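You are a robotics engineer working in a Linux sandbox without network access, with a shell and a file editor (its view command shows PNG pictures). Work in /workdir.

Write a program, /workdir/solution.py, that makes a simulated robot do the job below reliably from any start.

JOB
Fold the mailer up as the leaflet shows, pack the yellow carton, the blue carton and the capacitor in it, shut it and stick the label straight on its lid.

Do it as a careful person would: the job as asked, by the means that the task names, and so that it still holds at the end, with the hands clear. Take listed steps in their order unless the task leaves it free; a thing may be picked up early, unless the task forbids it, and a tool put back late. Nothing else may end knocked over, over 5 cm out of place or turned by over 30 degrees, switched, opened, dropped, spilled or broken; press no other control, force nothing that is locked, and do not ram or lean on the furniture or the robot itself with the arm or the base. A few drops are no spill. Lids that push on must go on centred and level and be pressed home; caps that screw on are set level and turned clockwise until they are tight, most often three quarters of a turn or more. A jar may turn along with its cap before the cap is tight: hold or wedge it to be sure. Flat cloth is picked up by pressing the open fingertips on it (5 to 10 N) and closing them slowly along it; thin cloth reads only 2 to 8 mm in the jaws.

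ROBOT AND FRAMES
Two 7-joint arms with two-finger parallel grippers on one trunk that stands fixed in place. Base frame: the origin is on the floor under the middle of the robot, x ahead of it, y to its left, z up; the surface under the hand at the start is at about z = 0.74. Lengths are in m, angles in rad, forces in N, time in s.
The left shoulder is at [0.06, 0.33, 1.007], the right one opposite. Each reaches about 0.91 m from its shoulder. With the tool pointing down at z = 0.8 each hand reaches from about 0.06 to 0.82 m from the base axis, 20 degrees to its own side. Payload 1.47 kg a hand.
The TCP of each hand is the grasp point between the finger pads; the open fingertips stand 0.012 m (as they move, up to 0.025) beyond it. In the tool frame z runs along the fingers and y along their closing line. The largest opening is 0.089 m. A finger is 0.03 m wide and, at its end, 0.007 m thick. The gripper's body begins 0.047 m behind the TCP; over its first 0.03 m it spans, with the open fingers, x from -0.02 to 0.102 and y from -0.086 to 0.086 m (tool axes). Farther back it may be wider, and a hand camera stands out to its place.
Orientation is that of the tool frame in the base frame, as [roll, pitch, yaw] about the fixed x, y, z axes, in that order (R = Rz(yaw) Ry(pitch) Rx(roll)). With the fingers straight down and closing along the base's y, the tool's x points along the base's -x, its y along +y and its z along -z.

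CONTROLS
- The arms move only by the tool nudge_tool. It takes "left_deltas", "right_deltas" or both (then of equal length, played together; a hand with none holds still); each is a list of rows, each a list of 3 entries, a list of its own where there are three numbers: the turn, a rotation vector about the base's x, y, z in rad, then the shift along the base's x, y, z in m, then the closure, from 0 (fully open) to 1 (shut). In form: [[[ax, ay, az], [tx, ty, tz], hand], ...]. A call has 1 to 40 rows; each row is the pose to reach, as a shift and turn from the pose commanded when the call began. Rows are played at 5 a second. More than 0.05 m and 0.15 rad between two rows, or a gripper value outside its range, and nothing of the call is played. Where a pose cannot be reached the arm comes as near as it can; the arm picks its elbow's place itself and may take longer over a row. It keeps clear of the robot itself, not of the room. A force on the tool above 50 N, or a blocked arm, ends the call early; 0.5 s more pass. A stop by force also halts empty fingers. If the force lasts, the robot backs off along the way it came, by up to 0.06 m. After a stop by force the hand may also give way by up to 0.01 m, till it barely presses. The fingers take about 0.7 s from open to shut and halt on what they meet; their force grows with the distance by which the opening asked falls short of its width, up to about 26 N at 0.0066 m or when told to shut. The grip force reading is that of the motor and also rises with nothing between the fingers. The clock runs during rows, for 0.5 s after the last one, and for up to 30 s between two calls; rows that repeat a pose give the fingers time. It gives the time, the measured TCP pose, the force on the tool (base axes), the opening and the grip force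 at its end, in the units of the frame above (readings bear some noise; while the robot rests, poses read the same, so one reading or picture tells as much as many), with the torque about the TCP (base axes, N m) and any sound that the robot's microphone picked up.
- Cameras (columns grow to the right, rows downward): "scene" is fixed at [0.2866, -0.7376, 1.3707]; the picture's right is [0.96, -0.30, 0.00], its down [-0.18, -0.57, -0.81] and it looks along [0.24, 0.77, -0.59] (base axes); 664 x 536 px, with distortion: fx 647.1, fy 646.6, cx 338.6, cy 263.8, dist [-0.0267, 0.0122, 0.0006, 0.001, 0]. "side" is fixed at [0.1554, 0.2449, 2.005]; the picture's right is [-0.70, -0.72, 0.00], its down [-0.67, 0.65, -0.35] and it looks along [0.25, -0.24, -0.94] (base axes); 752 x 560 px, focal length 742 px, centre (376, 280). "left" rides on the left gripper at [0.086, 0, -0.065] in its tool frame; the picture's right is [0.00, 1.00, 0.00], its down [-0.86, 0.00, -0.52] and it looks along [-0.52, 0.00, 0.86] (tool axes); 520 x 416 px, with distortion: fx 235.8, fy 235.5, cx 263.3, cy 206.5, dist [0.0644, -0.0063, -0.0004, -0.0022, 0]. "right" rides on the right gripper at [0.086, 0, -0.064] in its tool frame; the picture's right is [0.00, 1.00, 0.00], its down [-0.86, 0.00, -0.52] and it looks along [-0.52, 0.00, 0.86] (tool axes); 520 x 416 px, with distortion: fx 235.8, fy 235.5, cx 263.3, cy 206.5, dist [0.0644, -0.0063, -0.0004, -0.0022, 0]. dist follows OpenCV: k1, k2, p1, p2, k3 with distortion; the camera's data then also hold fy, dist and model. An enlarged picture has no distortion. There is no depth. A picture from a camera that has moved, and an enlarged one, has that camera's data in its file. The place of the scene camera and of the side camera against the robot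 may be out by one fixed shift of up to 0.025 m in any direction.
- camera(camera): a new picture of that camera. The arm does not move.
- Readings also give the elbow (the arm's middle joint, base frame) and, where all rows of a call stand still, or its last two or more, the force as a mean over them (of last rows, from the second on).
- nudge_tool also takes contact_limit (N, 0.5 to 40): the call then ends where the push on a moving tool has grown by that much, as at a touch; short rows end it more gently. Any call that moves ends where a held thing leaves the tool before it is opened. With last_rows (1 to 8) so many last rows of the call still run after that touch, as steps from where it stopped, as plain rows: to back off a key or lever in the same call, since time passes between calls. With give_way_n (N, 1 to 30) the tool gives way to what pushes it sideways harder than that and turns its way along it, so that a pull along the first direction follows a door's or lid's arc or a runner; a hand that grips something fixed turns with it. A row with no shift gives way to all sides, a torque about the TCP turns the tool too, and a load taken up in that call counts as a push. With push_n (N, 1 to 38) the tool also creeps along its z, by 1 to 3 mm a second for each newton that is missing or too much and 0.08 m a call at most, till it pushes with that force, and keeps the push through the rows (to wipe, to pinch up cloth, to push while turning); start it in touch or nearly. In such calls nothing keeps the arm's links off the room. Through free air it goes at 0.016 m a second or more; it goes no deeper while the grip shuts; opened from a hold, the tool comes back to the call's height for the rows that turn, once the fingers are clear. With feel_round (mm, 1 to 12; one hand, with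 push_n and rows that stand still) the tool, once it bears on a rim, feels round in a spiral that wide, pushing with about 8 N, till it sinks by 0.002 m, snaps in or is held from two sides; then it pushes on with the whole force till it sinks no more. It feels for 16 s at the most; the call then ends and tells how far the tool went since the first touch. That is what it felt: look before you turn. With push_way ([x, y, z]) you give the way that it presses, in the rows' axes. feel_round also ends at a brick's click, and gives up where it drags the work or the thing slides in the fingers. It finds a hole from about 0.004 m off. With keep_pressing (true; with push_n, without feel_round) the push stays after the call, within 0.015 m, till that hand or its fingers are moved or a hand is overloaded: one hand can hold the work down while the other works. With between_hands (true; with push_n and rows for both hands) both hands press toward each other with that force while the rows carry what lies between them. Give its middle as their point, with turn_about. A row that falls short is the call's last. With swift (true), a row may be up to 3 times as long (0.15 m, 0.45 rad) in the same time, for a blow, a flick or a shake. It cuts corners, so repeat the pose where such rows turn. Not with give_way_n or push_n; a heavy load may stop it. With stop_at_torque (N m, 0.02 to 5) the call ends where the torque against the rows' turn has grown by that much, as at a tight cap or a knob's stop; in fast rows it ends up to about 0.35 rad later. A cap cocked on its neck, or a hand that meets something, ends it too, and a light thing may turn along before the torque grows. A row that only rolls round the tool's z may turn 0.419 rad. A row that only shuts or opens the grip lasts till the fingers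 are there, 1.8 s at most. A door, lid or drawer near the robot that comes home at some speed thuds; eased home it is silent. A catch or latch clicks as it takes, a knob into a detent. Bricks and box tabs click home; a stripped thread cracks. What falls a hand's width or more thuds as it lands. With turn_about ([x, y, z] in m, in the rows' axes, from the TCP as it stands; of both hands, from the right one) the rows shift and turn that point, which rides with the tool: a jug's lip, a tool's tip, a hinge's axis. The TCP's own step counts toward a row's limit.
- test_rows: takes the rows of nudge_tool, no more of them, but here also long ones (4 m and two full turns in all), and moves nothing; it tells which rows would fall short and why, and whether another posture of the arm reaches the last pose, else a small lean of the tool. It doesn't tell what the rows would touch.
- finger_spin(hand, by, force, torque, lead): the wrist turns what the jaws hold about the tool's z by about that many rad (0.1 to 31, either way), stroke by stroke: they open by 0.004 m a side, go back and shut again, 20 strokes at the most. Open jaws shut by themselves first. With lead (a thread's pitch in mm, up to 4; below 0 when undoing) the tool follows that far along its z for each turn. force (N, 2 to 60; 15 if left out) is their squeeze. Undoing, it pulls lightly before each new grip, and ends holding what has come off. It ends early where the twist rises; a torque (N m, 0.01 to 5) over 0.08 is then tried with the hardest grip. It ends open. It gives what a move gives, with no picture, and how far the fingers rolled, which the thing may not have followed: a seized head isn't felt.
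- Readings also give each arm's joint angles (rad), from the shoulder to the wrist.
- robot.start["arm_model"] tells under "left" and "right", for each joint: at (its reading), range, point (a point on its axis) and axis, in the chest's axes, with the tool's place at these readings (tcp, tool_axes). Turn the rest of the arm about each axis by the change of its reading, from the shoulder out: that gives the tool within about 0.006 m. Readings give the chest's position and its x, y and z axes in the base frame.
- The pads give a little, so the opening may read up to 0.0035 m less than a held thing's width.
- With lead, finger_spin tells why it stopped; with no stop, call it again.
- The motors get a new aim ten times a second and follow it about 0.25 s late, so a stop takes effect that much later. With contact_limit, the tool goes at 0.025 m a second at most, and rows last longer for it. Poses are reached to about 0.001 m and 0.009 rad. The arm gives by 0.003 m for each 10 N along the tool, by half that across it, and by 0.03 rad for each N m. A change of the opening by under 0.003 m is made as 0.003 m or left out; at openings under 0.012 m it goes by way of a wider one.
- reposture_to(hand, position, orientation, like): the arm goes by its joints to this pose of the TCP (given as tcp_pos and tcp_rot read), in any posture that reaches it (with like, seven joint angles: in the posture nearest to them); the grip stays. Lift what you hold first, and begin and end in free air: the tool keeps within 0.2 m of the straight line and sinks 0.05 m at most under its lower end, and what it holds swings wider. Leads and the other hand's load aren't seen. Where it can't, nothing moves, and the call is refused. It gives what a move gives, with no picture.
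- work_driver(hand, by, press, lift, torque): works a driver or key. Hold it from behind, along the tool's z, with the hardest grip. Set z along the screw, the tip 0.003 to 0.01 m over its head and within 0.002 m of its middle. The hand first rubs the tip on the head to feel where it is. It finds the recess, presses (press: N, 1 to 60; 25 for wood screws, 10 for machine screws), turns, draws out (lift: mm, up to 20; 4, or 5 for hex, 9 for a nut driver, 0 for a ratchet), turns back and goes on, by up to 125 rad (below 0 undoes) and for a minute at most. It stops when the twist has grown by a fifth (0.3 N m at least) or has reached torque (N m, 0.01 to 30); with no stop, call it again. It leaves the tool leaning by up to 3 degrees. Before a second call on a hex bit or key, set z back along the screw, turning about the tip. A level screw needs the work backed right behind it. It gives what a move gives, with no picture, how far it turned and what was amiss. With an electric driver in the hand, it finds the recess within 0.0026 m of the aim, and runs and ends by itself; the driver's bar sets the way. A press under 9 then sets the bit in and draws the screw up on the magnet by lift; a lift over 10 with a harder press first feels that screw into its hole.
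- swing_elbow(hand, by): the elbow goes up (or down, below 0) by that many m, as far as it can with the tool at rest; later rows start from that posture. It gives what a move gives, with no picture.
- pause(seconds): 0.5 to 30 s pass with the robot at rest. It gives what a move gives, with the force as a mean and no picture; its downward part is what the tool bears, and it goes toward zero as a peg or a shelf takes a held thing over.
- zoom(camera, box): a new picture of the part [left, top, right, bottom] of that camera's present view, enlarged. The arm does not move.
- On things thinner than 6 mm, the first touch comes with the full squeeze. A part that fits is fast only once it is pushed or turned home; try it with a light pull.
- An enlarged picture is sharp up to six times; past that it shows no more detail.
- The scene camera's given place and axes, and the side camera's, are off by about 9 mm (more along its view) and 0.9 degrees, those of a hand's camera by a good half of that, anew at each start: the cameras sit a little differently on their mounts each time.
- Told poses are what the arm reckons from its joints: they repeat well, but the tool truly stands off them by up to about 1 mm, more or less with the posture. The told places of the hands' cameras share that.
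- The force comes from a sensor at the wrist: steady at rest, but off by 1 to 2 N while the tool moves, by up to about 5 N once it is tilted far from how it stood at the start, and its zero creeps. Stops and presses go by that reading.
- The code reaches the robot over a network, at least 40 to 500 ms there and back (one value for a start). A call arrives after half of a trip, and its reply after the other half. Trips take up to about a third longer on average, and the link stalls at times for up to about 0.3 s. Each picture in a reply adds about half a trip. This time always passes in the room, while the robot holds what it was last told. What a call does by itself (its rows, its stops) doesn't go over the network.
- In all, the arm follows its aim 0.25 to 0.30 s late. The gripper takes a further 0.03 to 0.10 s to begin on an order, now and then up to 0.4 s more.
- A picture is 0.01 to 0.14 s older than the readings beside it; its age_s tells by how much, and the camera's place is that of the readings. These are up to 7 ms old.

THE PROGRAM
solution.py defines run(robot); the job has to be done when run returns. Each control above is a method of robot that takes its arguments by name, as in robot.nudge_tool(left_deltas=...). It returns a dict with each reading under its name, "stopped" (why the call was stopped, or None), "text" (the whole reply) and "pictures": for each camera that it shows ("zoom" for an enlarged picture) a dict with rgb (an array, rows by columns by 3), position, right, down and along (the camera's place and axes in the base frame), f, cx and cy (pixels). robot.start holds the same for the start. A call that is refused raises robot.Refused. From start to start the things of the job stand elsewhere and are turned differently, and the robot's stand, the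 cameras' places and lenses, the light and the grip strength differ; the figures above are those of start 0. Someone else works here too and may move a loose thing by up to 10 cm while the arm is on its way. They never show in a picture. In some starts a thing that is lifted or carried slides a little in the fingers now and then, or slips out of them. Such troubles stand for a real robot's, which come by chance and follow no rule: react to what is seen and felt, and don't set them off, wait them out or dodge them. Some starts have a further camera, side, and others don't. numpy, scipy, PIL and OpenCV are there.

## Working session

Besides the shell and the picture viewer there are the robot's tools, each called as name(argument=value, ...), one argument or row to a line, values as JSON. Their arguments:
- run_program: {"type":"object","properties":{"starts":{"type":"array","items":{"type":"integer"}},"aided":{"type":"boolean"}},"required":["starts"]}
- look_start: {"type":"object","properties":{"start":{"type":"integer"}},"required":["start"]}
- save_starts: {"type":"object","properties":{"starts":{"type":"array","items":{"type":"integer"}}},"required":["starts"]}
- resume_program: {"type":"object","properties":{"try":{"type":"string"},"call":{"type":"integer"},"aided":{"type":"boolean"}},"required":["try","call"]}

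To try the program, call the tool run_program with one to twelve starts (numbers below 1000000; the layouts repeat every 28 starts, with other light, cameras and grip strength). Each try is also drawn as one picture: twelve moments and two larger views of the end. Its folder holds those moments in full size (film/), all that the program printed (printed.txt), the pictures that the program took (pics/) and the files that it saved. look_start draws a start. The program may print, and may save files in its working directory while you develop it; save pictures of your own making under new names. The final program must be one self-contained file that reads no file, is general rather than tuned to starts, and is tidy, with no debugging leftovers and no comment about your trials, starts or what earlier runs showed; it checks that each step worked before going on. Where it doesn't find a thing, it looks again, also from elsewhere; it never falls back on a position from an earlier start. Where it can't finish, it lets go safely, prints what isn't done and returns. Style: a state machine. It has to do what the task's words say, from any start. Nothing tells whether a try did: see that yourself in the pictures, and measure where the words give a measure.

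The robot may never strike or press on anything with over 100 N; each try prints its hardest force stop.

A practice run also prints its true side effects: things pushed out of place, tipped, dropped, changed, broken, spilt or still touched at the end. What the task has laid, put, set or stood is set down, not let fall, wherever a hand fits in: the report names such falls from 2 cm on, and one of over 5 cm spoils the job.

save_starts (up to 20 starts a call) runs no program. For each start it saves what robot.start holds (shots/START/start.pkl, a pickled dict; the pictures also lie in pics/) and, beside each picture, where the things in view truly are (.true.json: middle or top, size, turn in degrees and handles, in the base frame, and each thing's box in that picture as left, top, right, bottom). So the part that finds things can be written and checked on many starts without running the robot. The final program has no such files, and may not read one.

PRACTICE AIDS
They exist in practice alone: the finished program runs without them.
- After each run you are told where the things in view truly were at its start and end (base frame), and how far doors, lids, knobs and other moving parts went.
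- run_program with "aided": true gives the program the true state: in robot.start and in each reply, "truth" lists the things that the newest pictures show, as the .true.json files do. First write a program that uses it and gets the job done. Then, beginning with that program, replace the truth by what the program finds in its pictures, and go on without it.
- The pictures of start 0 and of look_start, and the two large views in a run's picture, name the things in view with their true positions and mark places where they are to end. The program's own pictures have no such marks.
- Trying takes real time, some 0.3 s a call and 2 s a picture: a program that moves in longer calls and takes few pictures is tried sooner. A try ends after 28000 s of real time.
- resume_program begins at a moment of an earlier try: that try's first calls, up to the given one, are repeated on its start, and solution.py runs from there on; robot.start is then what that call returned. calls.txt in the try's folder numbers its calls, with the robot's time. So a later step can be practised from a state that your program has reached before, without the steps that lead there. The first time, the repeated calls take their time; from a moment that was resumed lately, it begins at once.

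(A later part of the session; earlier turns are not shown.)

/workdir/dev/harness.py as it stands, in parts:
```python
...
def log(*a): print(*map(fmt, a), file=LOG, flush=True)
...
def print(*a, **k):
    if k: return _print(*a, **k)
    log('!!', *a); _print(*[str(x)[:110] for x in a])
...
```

```bash
cd /workdir; sed -n '/== left side/,/!! left lock: stopped/p' runs/081_start88/log.txt | sed 's/ J\[[^]]*\]//g' | cut -c1-215 | head -70
```

```text
== left side call 151 t364 real548 J [25,-20,-2,135,15,48,105] [40,13,-3,137,45,20,88]
  reach 152 raise_side 14 left hand : row 9, 10, 11, 12, 13, 14, 15, 16, 17, 18, 19, 20, 21, 22 (row 9: the arm would meet the robot's body; short by 0.0 m and 0.524 rad; another posture of the arm reaches the last 
  . 153 t366 rest l [-231.5,-100.5,260.1] [-0.3,0.4,-0.3] g0.0 r [43.9,-51.3,32] [-0.6,-0.4,11.3] g2.7 | 
  . repo 154 l 1 [17,-25,-3,132,-1,73,105] [75,-41,-47,130,-29,82,-52] 3.9s
  . 156 t372 raise_side l [-245,-0,70] [0.1,0.7,-0.3] g0.0 r [43.8,-51.6,31.4] [0.7,-0.1,10.7] g3.1 | 
  . 157 t374 ease r [43.6,-51.7,31.9] [0,-0.1,1.1] g2.7 | 
  . 158 t376 raise_side l [-244.1,0.6,10.4] [0.2,0.5,-0.1] g0.0 r [47.9,-51.1,38.1] [-0.4,-0.2,1] g2.7 | Rout=6 M [1.7,0.7,-0.1] 
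  . 159 t376 raise_side l [-209.6,0.8,10.6] [-0.2,0.4,0] g0.0 | M [1.7,0.7,-0.1] 
  . 160 t378 raise_side r [43.6,-51,32.5] [1.1,-0.1,0.8] g2.7 | Lin=5 Ltop=6 Rout=1 Lout=10 M [0.6,1.7,-0.1] 
  . 161 t380 bear r [43.6,-51.6,31.4] [-0.6,-0.6,11.7] g2.7 | 
  . 162 t384 raise_side l [-236.9,0.6,162.6] [-0.4,0.7,-0.3] g0.0 r [43.8,-51.6,31.4] [-0.9,-0.2,11.4] g2.7 | 
  . 163 t388 view_from l [-53.7,-24.5,276.8] [-0.4,0.7,-0.4] g0.0 r [43.8,-51.6,31.4] [-0.2,-0.2,11.4] g2.7 | 
  look 164 l sup 0.84 err [-1.9,-1.3,0] Lout=33/10 moved [-1.3,-0.6,-0]
== left lock call 164 t388 real607 J [115,-41,-70,116,-31,67,-97] [39,13,-2,137,45,20,88]
  . 167 t399 roll_side l [-240.7,0.4,44.1] [0.2,0.3,-0.1] g0.0 r [45.5,-50.7,30.9] [0.6,-0.7,11.9] g2.7 | Lin=1 B=85 Ltop=1 M [2.9,1.4,-0] 
  . 168 t405 roll_side l [-40.1,0.9,81.6] [-0.2,0.3,0.9] g0.0 r [46.7,-50.5,30.3] [1.9,-0.1,11.2] g2.7 | Lin=19 Ltop=74 Lbe=84 Lout=69 M [3.9,2.4,-0] 
  . 169 t407 roll_side l [-69.1,1,74.5] [-0.3,0.5,1.6] g65.1 r [46.6,-50.6,30.2] [1.6,-0.1,11.1] g2.7 | Lin=17 Lbe=79 Lout=17 Ltop=92 M [3.9,1.4,-0] 
  . 170 t409 roll_side l [-68.4,0.8,29.6] [0.8,2.2,2.2] g38.2 r [46.3,-50.6,29.9] [1.5,-0.2,11.5] g2.7 | Lfe=90 Lbe=89 Lout=-0 Ltop=138 B=80 M [3.9,1.4,-0] 
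  . 171 t410 roll_side l [-74.2,0.5,12.2] [-0.3,1.1,4.8] g28.5 r [46,-50.6,29.8] [1.3,0.1,10.5] g2.7 | Lfe=109 Lbe=106 Ltop=156 M [3.9,1.4,-0] 
  . 172 t413 roll_side l [-76.2,0.1,14] [6.1,-1.5,12.4] g3.5 r [44.4,-50.7,29.4] [-1,0.5,11.7] g2.7 | Lfe=94 Lbe=94 Lin=45 Ltop=131 M [1.9,1.3,-0] 
  . 173 t414 roll_side l [-81.7,0.4,9] [1,0.6,1.9] g25.4 r [44.2,-50.8,29.3] [-0.7,-0.4,11.8] g3.1 | Lfe=99 Lbe=99 Ltop=136 M [1.9,1.3,-0] 
  . 174 t416 roll_side l [-82,0.1,75.3] [0.3,0.5,-0.1] g25.0 r [44.3,-50.8,29.2] [-0.9,-0.6,12.4] g2.7 | Lin=43 M [1.9,1.3,-0] 
  . 175 t417 roll_side l [-80.8,0.5,66.5] [-0,0.6,0.1] g0.0 r [44.4,-50.8,29.1] [-0.3,-0.2,11.1] g2.7 | M [1.9,1.3,-0] 
  . 176 t420 bear l [-78.8,-0.4,36.8] [-0,0.8,10.3] g0.0 r [44.5,-49.7,28.7] [-1.3,2,11.3] g3.1 | Lfe=104 Lbe=102 Lout=3 M [1.9,1.3,-0] 
  . 177 t421 ease l [-80.2,0.4,38.3] [-0.1,0.6,-0.2] g0.0 r [44.9,-51,28.5] [-0.2,-1,12.1] g2.7 | Lin=41 M [1.9,1.3,-0] 
  . 178 t423 roll_side l [-81.6,-0.1,67.2] [0.1,0.7,0.3] g0.0 r [44.9,-51,28.3] [-0.7,-1,12.3] g2.7 | M [1.9,1.3,-0] 
  . 179 t426 bear l [-79.7,-1.3,35.7] [-0.1,3.2,23.5] g0.0 r [44.9,-49.2,27.9] [-1.1,4,12] g3.9 | Lfe=108 F=91 M [2.9,1.4,-0] 
  . 180 t428 ease l [-81.6,0.3,38.4] [-0,0.6,-0.1] g0.0 r [44.9,-51.1,27.9] [-0.4,-0.6,11] g2.7 | Lfe=105 F=87 M [2.9,1.4,-0] 
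  . 181 t430 roll_side l [-119.9,-30.2,160.3] [0.1,0.2,0.1] g0.0 r [45,-51.1,27.9] [0.1,-1.2,13.2] g2.7 | M [2.9,1.4,-0] 
  . 182 t432 rest l [-229.3,-100.7,259.7] [0.2,0.6,-0.2] g0.0 r [45,-51.1,27.9] [0.3,-1,12.9] g2.7 | M [2.9,1.4,-0] 
  . 183 t433 ease r [44.9,-51.1,28.6] [0.1,-0.1,1.3] g2.7 | M [2.9,1.4,-0] 
  . 184 t434 back_out r [44.9,-51.1,28.5] [0,0,0.5] g32.8 | F=83 M [2.9,1.4,-0] 
  . 185 t435 back_out r [61,-52.7,70.9] [0,-0.2,0.7] g32.8 | M [2.9,1.4,-0] 
  . 186 t437 rise r [60.5,-52.7,240.4] [-0.1,-0.1,0.6] g32.8 | M [2.9,1.4,-0] 
  . 187 t439 rest r [229.8,-76.1,259.7] [0,-0.1,0.4] g0.0 | M [2.9,1.4,-0] 
  . 188 t444 view_from l [-99.3,-37.6,258.9] [0.1,0.8,-0.2] g0.0 r [104.1,-27,258.1] [-0.1,-0.1,0.5] g0.0 | Lin=39 M [2.9,1.4,-0] 
  look 190 lr sup 0.63 err [-0.9,-0.7,-0.3] lid=-14/1 Lout=1/4 Ltop=113/138 Lin=76/39 moved [2,0.7,-0.3]
!! left lock: the side wall has not locked
  . 191 t446 rest l [-231.2,-102.3,260.6] [0.2,0.7,0.2] g0.0 | 
  . 192 t448 rest r [227.7,-75.6,260.3] [0.2,-0.2,0.3] g0.0 | 
== left lock call 192 t448 real710 J [29,-26,-13,132,-6,74,109] [29,-23,-8,130,-3,73,113]
  . 193 t450 view_from l [-98.7,-38.3,259] [0.2,0.6,-0.1] g0.0 r [104.7,-26.6,258.9] [-0.2,-0,0.7] g0.0 | 
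  look 195 lr sup 0.97 err [-1.2,-1.1,-0.2] Lfe=89/103 Lbe=90/103 Lout=2/4 Ltop=121/138 Lin=61/39 moved [-0.2,-0.5,0.1]
  . 196 t453 hold_wall l [-231.6,-101.6,260.1] [0.2,0.8,-0.1] g0.0 | 
  . 198 t457 hold_wall r [45.6,-52.1,35.3] [-0.2,-0.1,0.8] g40.2 | 
  . 199 t459 hold_wall r [45.5,-52.2,34.9] [0,0,0.9] g2.7 | F=88 M [2.2,0.2,0.2] 
  . 200 t461 bear r [45.4,-52.4,34.3] [-0.9,-0.1,11.9] g2.7 | 
  . 201 t466 view_from l [-54.1,-26,277.5] [-0.3,0.6,0] g0.0 r [45.5,-52.9,34] [-1.3,-0.3,11.3] g3.1 | 
  look 202 l sup 0.86 err [-1.6,-1.4,-0.8] Lfe=89/105 Lbe=90/103 moved [-0.4,-1.3,-0.6]
  * 205 t476 roll_side l [-247.5,-0.3,12.4] [-1.6,-2.8,7.8] g0.4 r [46.9,-51.1,34.3] [-0.1,0.3,0.5] g2.7 | B=85 M [2.6,1.4,0.8] stopped in row 5 (left hand): the force on the tool passed its limit at 65 N (the readi
!! left lock: stopped in row 5 (left hand): the force on the tool passed its limit at 65 N (the readings are from after the stop); the commanded pose is now the measured one
```

```bash
cd /workdir; sed -n '/== left lock/,/== right side/p' runs/081_start85/log.txt | sed 's/ J\[[^]]*\]//g' | cut -c1-215 | head -20
```

```text
== left lock call 148 t350 real594 J [123,-40,-78,110,-30,67,-99] [42,15,-8,133,46,23,86]
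  . 151 t361 roll_side l [-240.5,-0.4,44.2] [-0.6,-1,0.3] g0.0 r [41.2,-51.6,33.3] [0.7,-1.4,12.8] g2.6 | Lin=1 Ltop=1 B=85 
  . 152 t367 roll_side l [-40.2,0.1,81.9] [-1.4,0.1,1.2] g0.0 r [41.2,-51.6,33.3] [0.6,-0.9,12.1] g2.6 | Lin=11 Ltop=58 Lout=90 Lfe=90 Lbe=90 
  . 153 t368 roll_side l [-69.2,-1.1,75.2] [-0.5,0.1,1.2] g64.4 r [41.2,-51.6,33.3] [1,-0.6,11.9] g2.6 | Ltop=68 
  . 154 t370 roll_side l [-69.6,1,30.4] [-1.6,0.9,3.7] g38.9 r [41.3,-51.7,33.1] [2.3,-0,11.6] g2.6 | Ltop=95 Lin=40 Lbe=95 
  * 155 t372 roll_side l [-74.3,-0.2,16.6] [-0.5,1,2.3] g30.0 r [41.3,-51.8,33] [1.9,-0.4,11.5] g2.6 | Lin=58 stopped in row 4 (left hand): the held thing left the tool
  . 156 t373 roll_side l [-74.6,-0.9,11.6] [-1.1,-0.4,2.7] g30.0 r [40.9,-51.7,32.9] [2,-0.3,11.8] g2.6 | Ltop=97 Lbe=91 
  . 157 t375 roll_side l [-84.2,0.1,11.5] [-5.3,-2.8,10.1] g9.2 r [40.9,-51.6,32.6] [1.5,0.5,10.8] g2.6 | Lin=108 Ltop=72 M [-1.5,2.1,0.1] 
  . 158 t376 roll_side l [-82.4,-0.6,9] [-0.2,-0.2,0.2] g25.1 r [40.8,-51.7,32.5] [1,-0.6,11.9] g2.6 | Lin=102 Ltop=77 Lbe=89 
  . 159 t378 roll_side l [-82.3,-0.9,76.3] [0.1,0.1,-0.1] g25.1 r [40.8,-51.7,32.4] [0.7,-1.1,12.3] g2.6 | 
  . 160 t379 roll_side l [-81.2,-0.1,66.7] [-0.6,0.2,0.2] g0.0 r [41.2,-51.9,32.1] [0.4,-1.1,12.6] g2.6 | 
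  . 161 t382 bear l [-79.9,-1.1,61.1] [-0.4,1.4,13.6] g0.0 r [41.2,-51.9,31.8] [0.2,0.1,11.1] g2.6 | Ltop=94 Lin=85  heard: click
  . 162 t383 ease l [-80.8,-0.4,61.9] [0.1,-0.3,0.8] g0.0 r [41.2,-51.9,31.6] [1.5,0.4,12.3] g2.6 | 
  . 163 t385 roll_side l [-119.7,-30.1,160.4] [-0.3,0.2,0.1] g0.0 r [40.7,-51.7,31.7] [1.1,-0.7,11.9] g2.6 | B=88 
  . 164 t386 rest l [-223.6,-103.9,260] [-0.2,0.2,0.3] g0.0 r [40.7,-51.7,31.5] [0.7,-0.4,11.8] g2.6 | 
  . 165 t388 ease r [40.4,-52,32.1] [-0,0.1,1.3] g2.6 | 
  . 166 t389 back_out r [40.5,-52,32] [0.1,-0.4,0.3] g32.7 | 
  . 167 t390 back_out r [57.2,-53.7,74] [0.2,-0.1,-0.1] g32.7 | 
  . 168 t392 rise r [57.4,-53,240.3] [0.2,0.1,0.1] g32.7 | 
  . 169 t394 rest r [235.9,-70.9,259.4] [0.3,-0.3,0.2] g0.0 | 
```

```bash
cd /workdir; sed -n '/== back/,/== left side/p' runs/081_start88/log.txt | sed 's/ J\[[^]]*\]//g' | grep -a 'look\|Lfe\|Lbe\|==\| B=\| F=' | sed 's/ r \[.*|/ |/' | cut -c1-170; python3 dev/show.py runs/081_start88/d0164_mailer.pkl; for d in runs/081_* runs/078_*; do python3 - $d <<'E'
import sys,re
t=open(sys.argv[1]+'/log.txt',errors='ignore').read(); A={}; out=[]
sec=None
for l in t.split('\n'):
    if l.startswith('== '): sec=l[3:].split(' call')[0]; n=0
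    if '|' in l:
        pre=dict(A); A.update({k:int(v) for k,v in re.findall(r'(\w+)=(-?\d+)',l.split('|')[1])})
        if sec in('left lock','right lock') and 'roll_side' in l:
            n+=1
            if n==2:
                S=sec[0].upper(); out.append('%s pre fe%s be%s F%s B%s -> out%s top%s'%(S,pre.get(S+'fe'),pre.get(S+'be'),pre.get('F'),pre.get('B'),A.get(S+'out'),A.get(S+'top')))
print(sys.argv[1][5:],' | '.join(out[:2]))
E
done
```

```text
== back call 72 t152 real190 J [136,-67,-107,81,-21,57,-78] [25,21,10,131,24,16,101]
  look 83 l sup 0.92 err [-2.1,-1.5,0.2] B=35/34 moved [0.7,-1.2,0]
  . 86 t189 fold_back l [-30.3,14,30.9] [-1.8,3.2,13] g0.0 | B=140 Lbe=-6 Rbe=-6 M [2.1,1.5,-0.2] 
  . 88 t203 fold_back l [-145.9,114.1,250.5] [-0.1,0.3,0.1] g0.0 | B=85 M [2.1,1.5,-0.2] 
  look 90 l sup 0.95 err [-1.2,-1.2,0.1] B=84/85 Lbe=-6/-20 Rbe=2/-8 moved [0.9,0.2,-0]
== front call 90 t208 real258 J [-30,-30,45,132,42,59,85] [31,17,-11,135,41,27,-14]
  . 95 t222 fold_front l [30.5,-18.5,30.6] [-0.9,-5.6,4] g0.0 | F=138 Rfe=-3 Lfe=-3 M [1.2,3.2,-0.1] 
  . 97 t232 fold_front l [29.5,-82.1,140.7] [-0,0.2,-0.5] g0.0 | F=81 M [1.1,4.2,-1.1] 
  look 105 lr sup 0.98 err [-0.5,-0.7,0] F=82/81 moved [0.6,2.5,-1.1]
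== right ears call 105 t245 real307 J [25,-20,-2,135,15,48,105] [21,-18,6,133,17,48,107]
  . 109 t254 hold_wall l [-44.7,-52.3,35.6] [-0,0.6,0] g2.7 | F=87 B=82 M [-0.5,1.7,1] 
  look 112 r sup 0.99 err [-0.5,-0.1,-0.5] moved [-1,1.5,0.5]
  . 117 t271 swing_flap l [-44.3,-53.8,34] [0.6,-0.1,11.5] g2.7 | Rbe=142 B=76 
  look 126 r sup 1.00 err [-0.9,-0.9,-0.6] Rfe=60/86 Rbe=81/82 moved [-0.4,-0.8,-0.1]
== left ears call 126 t301 real420 J [29,11,3,139,43,24,80] [38,-18,-10,133,10,46,113]
  . 128 t304 back_out l [-43.9,-53.2,33.1] [0.5,0.4,0.1] g32.8 | F=82 
  . 134 t316 hold_wall | F=88 M [1.9,-0.1,-0.4] 
  look 137 l sup 0.91 err [-2.3,-2.3,-0.3] moved [-0.4,-2.3,-0.8]
  . 142 t333 swing_flap l [-60.9,27.1,21.3] [-1.1,0,0.2] g0.0 | Lbe=138 B=74 M [2.2,3.3,0.3] 
  . 146 t346 swing_flap l [-104.8,-82.8,11.3] [-0.1,0.9,-0.1] g0.0 | Lbe=79 M [2.3,2.3,0.3] 
  . 147 t349 swing_flap l [-62.5,-18.8,14.5] [-1.2,1.3,0.1] g0.0 | Lfe=146 M [2.2,3.3,0.3] 
  . 149 t358 swing_flap l [-172,-54.8,113.6] [0.5,0.5,-0.1] g0.0 | Lfe=85 M [2.3,2.3,0.3] 
  look 151 l sup 0.94 err [-0.7,-0.7,0.1] Lfe=54/85 Lbe=82/79 moved [1.6,1.6,0.4]
== left side call 151 t364 real548 J [25,-20,-2,135,15,48,105] [40,13,-3,137,45,20,88]
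[487.6  15.9 -92.9] 0.8129032258064516 {'front': 87, 'back': 71, 'lid': 1, 'tuck': 1, 'left front ear': 85, 'left back ear': 85, 'left wing': 1, 'right front ear': 85, 'right back ear': 85, 'right wing': -1, 'left outer': 34}
081_start100 L pre fe87 be82 F87 B85 -> out90 top59 | R pre fe88 be82 F87 B88 -> out90 top59
081_start101 L pre fe86 be84 F88 B86 -> out90 top59 | R pre fe88 be82 F88 B88 -> out90 top60
081_start103 L pre fe86 be83 F87 B85 -> out90 top59 | R pre fe88 be81 F87 B88 -> out90 top60
081_start104 L pre fe86 be83 F88 B86 -> out90 top59 | R pre fe88 be80 F88 B88 -> out90 top60
081_start106 L pre fe89 be83 F88 B86 -> out90 top59 | R pre fe87 be81 F88 B88 -> out90 top60
081_start85 L pre fe85 be85 F88 B85 -> out90 top58 | R pre fe86 be79 F88 B88 -> out90 top59
081_start86 L pre fe87 be82 F87 B86 -> out90 top59 | R pre fe86 be82 F87 B88 -> out90 top59
081_start87 L pre fe87 be85 F88 B84 -> out90 top59 | R pre fe86 be82 F88 B88 -> out90 top60
081_start88 L pre fe85 be79 F88 B85 -> out69 top74 | L pre fe85 be79 F88 B85 -> out3 top82
081_start89 L pre fe88 be83 F88 B85 -> out90 top59 | R pre fe88 be81 F88 B88 -> out90 top60
081_start91 L pre fe87 be81 F88 B85 -> out90 top59 | R pre fe87 be83 F88 B88 -> out90 top61
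081_start95 L pre fe88 be83 F87 B86 -> out90 top59 | R pre fe88 be80 F87 B88 -> out90 top62
078_start57 L pre fe88 be85 F87 B85 -> out90 top61 | R pre fe87 be80 F88 B88 -> out90 top60
078_start60 L pre fe89 be82 F87 B85 -> out90 top58 | R pre fe87 be81 F87 B88 -> out90 top60
078_start62 L pre fe88 be81 F87 B86 -> out90 top59 | R pre fe87 be82 F87 B88 -> out90 top60
078_start64 L pre fe86 be81 F87 B86 -> out90 top60 | R pre fe85 be84 F87 B88 -> out90 top60
078_start65 L pre fe85 be83 F88 B85 -> out90 top58 | R pre fe88 be84 F88 B88 -> out90 top60
078_start66 L pre fe85 be83 F88 B84 -> out90 top61 | R pre fe84 be82 F88 B88 -> out90 top60
078_start67 L pre fe88 be85 F88 B86 -> out90 top60 | R pre fe88 be80 F88 B88 -> out90 top62
078_start68 L pre fe87 be83 F87 B86 -> out90 top59 | R pre fe86 be80 F87 B88 -> out90 top60
078_start70 L pre fe86 be82 F88 B85 -> out90 top59 | R pre fe83 be80 F88 B88 -> out90 top58
078_start71 L pre fe85 be83 F87 B85 -> out90 top58 | R pre fe88 be82 F87 B88 -> out90 top61
078_start74 L pre fe88 be84 F88 B86 -> out90 top60 | R pre fe87 be81 F88 B88 -> out90 top60
078_start77 L pre fe86 be82 F88 B86 -> out90 top59 | R pre fe87 be83 F88 B88 -> out90 top60
```

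View /workdir/v/show.png

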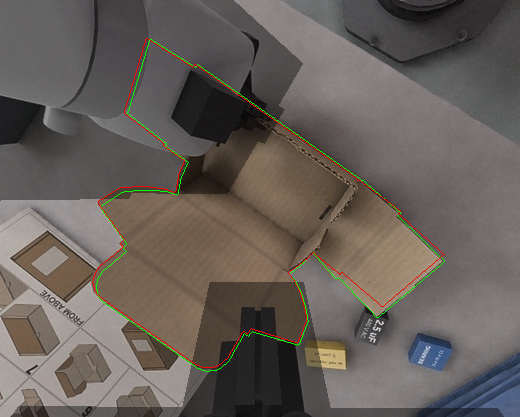

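```bash
cd /workdir && wc -l dev/*.py
```

```text
    13 dev/build.py
    20 dev/clear.py
    89 dev/dbg.py
   474 dev/exp_back.py
   422 dev/exp_ears.py
   556 dev/exp_label.py
   558 dev/exp_lid.py
   418 dev/exp_walls.py
   170 dev/folds.py
   147 dev/harness.py
   853 dev/job.py
    17 dev/joints.py
    37 dev/kin.py
    33 dev/lib0.py
   108 dev/lib1.py
    20 dev/lint.py
    32 dev/margins.py
   111 dev/model.py
    14 dev/mont.py
   309 dev/motion.py
    22 dev/offline.py
    26 dev/ops.py
     7 dev/pics.py
     6 dev/places.py
   218 dev/plan.py
    25 dev/regress.py
    31 dev/show.py
   187 dev/steps.py
    18 dev/vis.py
   383 dev/vision.py
  5324 total
```

```bash
cd /workdir && cat dev/folds.py
```

```text
# ---------------------------------------------------------------- hand poses for folding
# Spins in the mailer's frame: the hand's camera toward the robot, away from it, on the hand's own side or on the other.
FACING, AWAY = {'left': -90.0, 'right': 270.0}, 90.0
OUTWARD = {'left': 180.0, 'right': 0.0}
INWARD = {'left': 0.0, 'right': 180.0}
# The label's place on the lid, where along it the fingertips pinch it, and how steeply they point when they lay it.
LABEL_U, PINCH, LABEL_PITCH = 20.0, -22.0, 22.0
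FINGERTIP = [(x, y, 0) for x in (-15, 15) for y in (-6.5, 6.5)]


def touching(box, panel, flat, spin, lean, points=FINGERTIP, centre=(0, 0, 0)):
    """The pose with the foremost of these points of the shut fingers on a panel's outer face."""
    inward = box.frame.axes @ box.inward(panel)
    pose = box.frame.pose(box.place(panel, [*flat, 0.0]), spin, lean, 0, centre)
    return pose.moved(-inward * ((np.array(points) - centre) @ pose.axes.T @ inward).max())


def off_table(pose):
    """The pose, raised if need be until the shut fingertips are as high above the table as the card is thick."""
    lowest = pose.at[2] + ((FINGERTIP - pose.point) @ pose.axes[2]).min()
    return pose.moved(UP * lack(lowest, TABLE_Z + CARD))


def pin_pose(box, u, v, spin, lean):
    """Shut fingers whose lowest corner stands on the flat card."""
    return off_table(box.frame.pose((u, v, 0), spin, lean))


def base_pin_pose(box):
    return pin_pose(box, 42, -5, OUTWARD['right'], (15, -4))


def rim_pose(box):
    """The right hand's shut fingers on the front wall's top edge."""
    return box.frame.pose((62, -52.5, 61), FACING['right'], (16, -18), 0, (-8, -6.5, 0))


def edge_pose(box, angle, overlap, lift=0.0):
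    """The left hand's near pad against the front edge, which it raises round the back crease."""
    reach = 2 * HALF_V + WALL - overlap
    return box.frame.pose((FRONT_EDGE[0], HALF_V - reach * cos(angle), reach * sin(angle) + lift),
                          INWARD['left'], (0, -4), FULL_GAP, (0, FULL_GAP / 2, 0))


def ramp_pose(box, angle, back_off=0.0, tipped=0.0):
    """The same pad as a ramp under the front wall, the base tipped up by that much. Near the chest it leans less."""
    reach, lean = 2 * HALF_V + back_off, np.interp(box.frame.origin[0], [420, 480], [31, 45])
    at = -42, HALF_V - reach * cos(tipped) - 42 * cos(angle + tipped), reach * sin(tipped) + 42 * sin(angle + tipped)
    return box.frame.pose(at, INWARD['left'], (0, -lean), FULL_GAP, (0, FULL_GAP / 2, 0))


def behind_lid(box, hand, panel, flat, lean):
    """Shut fingers, camera uppermost, on the outside of the back wall, the lid or the tuck flap.

    Where the arm would be stretched, the hand swings round its fingertips toward the robot.
    """
    y = -SIDES[hand]

    def swung(by):
        return off_table(touching(box, panel, np.add(flat, (0, abs(by) / 2)), INWARD[hand] + by,
                                  yaw_matrix(by)[:2, :2] @ lean, FINGERTIP + [(15, 9 * y, -22)], (15, 6.5 * y, 0)))

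    pose = swung(0).about((0, 0, 0))
    return swung(y * min(0.5 * overreach(hand, pose.at, pose.axes[:, 2]), 35))


def lid_pose(box, hand, back, lid=0.0, out=0.0):
    """A finger that reaches in from the side behind the tuck flap, and so turns the back wall."""
    s, w = SIDES[hand], np.clip((back - 90) / 35, 0, 1)
    return behind_lid(box.folded({'back': back, 'lid': lid, 'tuck': 2}), hand, 'tuck',
                      (s * (55 - 25 * w + out), HALF_V + 175), (s * (45 - 30 * w), 10 * w - 5))


def way_behind_lid(box, hand, back):
    beside = lid_pose(box, hand, back, out=45)
    above = within_reach(hand, beside.moved(box.frame.axes @ (SIDES[hand] * 45, 0, 85)))
    return [above, beside, lid_pose(box, hand, back)]


def back_pose(box, back, height):
    """The left hand on the outside of the back wall or the lid, at this distance from the back crease."""
    w = np.clip((height - 50) / 125, 0, 1)
    panel = 'back' if height < WALL else 'lid' if height < WALL + LID else 'tuck'
    return behind_lid(box.folded({'back': back, 'lid': 10 * w, 'tuck': 2 * w}), 'left', panel,
                      (-30, HALF_V + height), (-15 * w, 14 - 9 * w))


def front_pose(box, angle):
    return touching(box.folded({'front': angle}), 'front', (30, -HALF_V - 44), FACING['left'], (-10, -15),
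                    centre=(-15, 0, 0))


def wall_pose(box, hand, wall):
    """Open fingers on both sides of the front wall, or of the side wall next to the hand."""
    s = SIDES[hand]
    if wall == 'side':
        return box.frame.pose((s * 82.5, -19, 41), FACING[hand], (0, -21), 34)
    at = box.folded({'front': 88}).place('front', (s * 45, -HALF_V - 34, CARD / 2))
    return box.frame.pose(at, OUTWARD[hand], (s * 20, -2), 40)


def ear_pose(box, side, end, angle):
    """Shut fingers low on an ear. At the back the hand leans far out, to pass the lid's wing."""
    s, name = SIDES[side], f'{side} {end} ear'
    if end == 'back':
        lean = s * np.interp(angle, [50, 100, 150], [43, 27, 15]), np.interp(angle, [0, 60, 150], [0, -12, -17])
        flat = s * (EAR_U + np.interp(angle, [45, 90], [41, 34])), HALF_V + 12
    else:
        lean = s * np.interp(angle, [0, 100, 150], [20, 22, 15]), 0
        flat = s * (EAR_U + 34), -HALF_V - 11
    return off_table(touching(box.folded({name: angle}), name, flat, FACING[side] - 18 * s * (end == 'back'), lean))


def side_pose(box, side, outer, curl):
    """Shut fingers on the inner wall's back, with the side raised by `outer` and curled over by `curl`.

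    As the wall curls, the hand rights itself and turns, ready to straddle it.
    """
    s, reach, w = SIDES[side], np.interp(outer, [35, 65], [52, 44]), np.interp(curl, [20, 75], [1, 0])
    box = box.folded({side + ' outer': outer, side + ' top': curl / 2, side + ' inner': curl / 2})
    return touching(box, side + ' inner', (s * (151.4 + reach), 0), FACING[side] - 90 * s * w, (s * 30 * w, -6),
                    centre=(8 * w, 0, 0))


def straddle_pose(box, side, inside, outside, z):
    """Fingers astride a side wall, their pads at these distances from the mailer's middle."""
    return box.frame.pose((SIDES[side] * (inside + outside) / 2, 0, z), FACING[side], (0, -6), outside - inside)


def roll_pose(box, side, dip, outside):
    """Astride the side wall, the inner finger on the inner wall, which hangs by `dip` below the level."""
    inside, z = 79.3 - 44 * cos(dip) - 1.5 * sin(dip), 62.1 - 44 * sin(dip) + 1.5 * cos(dip)
    return straddle_pose(box, side, inside, outside, z)


def wing_pose(box, side, angle):
    s, name = SIDES[side], side + ' wing'
    lean = s * np.interp(angle, [45, 100, 160], [35, 28, 20]), np.interp(angle, [20, 100, 160], [0, -15, -28])
    box = box.folded({name: angle, 'lid': box.angles['lid'] + np.interp(angle, [0, 90, 160], [6, 0, -8])})
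    return touching(box, name, (s * (WING_U + 33), 145.4), FACING[side], lean)


def tuck_pose(box, lid, tuck, gap):
    """The left hand's fingers on both sides of the tuck flap."""
    at = box.folded({'lid': lid, 'tuck': tuck}).place('tuck', (-30, 235.2, CARD / 2))
    return box.frame.pose(at, OUTWARD['left'], (0, 1 - lid - tuck), gap)


def vee_pose(box, lid, tuck, reach, gap=None):
    """The left hand's near fingertip on the tuck flap, `reach` from its crease, and the far one on the lid."""
    box = box.folded({'lid': lid, 'tuck': tuck})
    near = box.place('tuck', (-38, 210.2 + reach, 0)) + [0, 7 * (lid + tuck < 91), 0]
    lean = max(0.0, lid + tuck / 2 - 90)
    across, normal = np.array([0, cos(lean), sin(lean)]), box.inward('lid')
    if gap is None:
        gap = min(FULL_GAP, (box.place('lid', (-38, 110.4, 0)) - near) @ normal / (across @ normal))
    return box.frame.pose(near + across * gap / 2 - 2 * UP, OUTWARD['left'], (0, -lean), gap)


def shutting_pose(box, lid, reach, gap=FULL_GAP):
    """The left hand's far fingertip on the lid, `reach` from its crease."""
    at = box.folded({'lid': lid}).place('lid', (-38, 110.4 + reach, 0))
    return box.frame.pose(at - [0, gap / 2, 2], OUTWARD['left'], (0, 0), gap)


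def label_pose(frame, pitch, v, z, gap):
    """The right hand's fingers one above the other, pointing along a label; v and z are the lower fingertip's."""
    return frame.pose((0, v + sin(pitch) * gap / 2, z + cos(pitch) * gap / 2), 180, (0, pitch - 90), gap)
```

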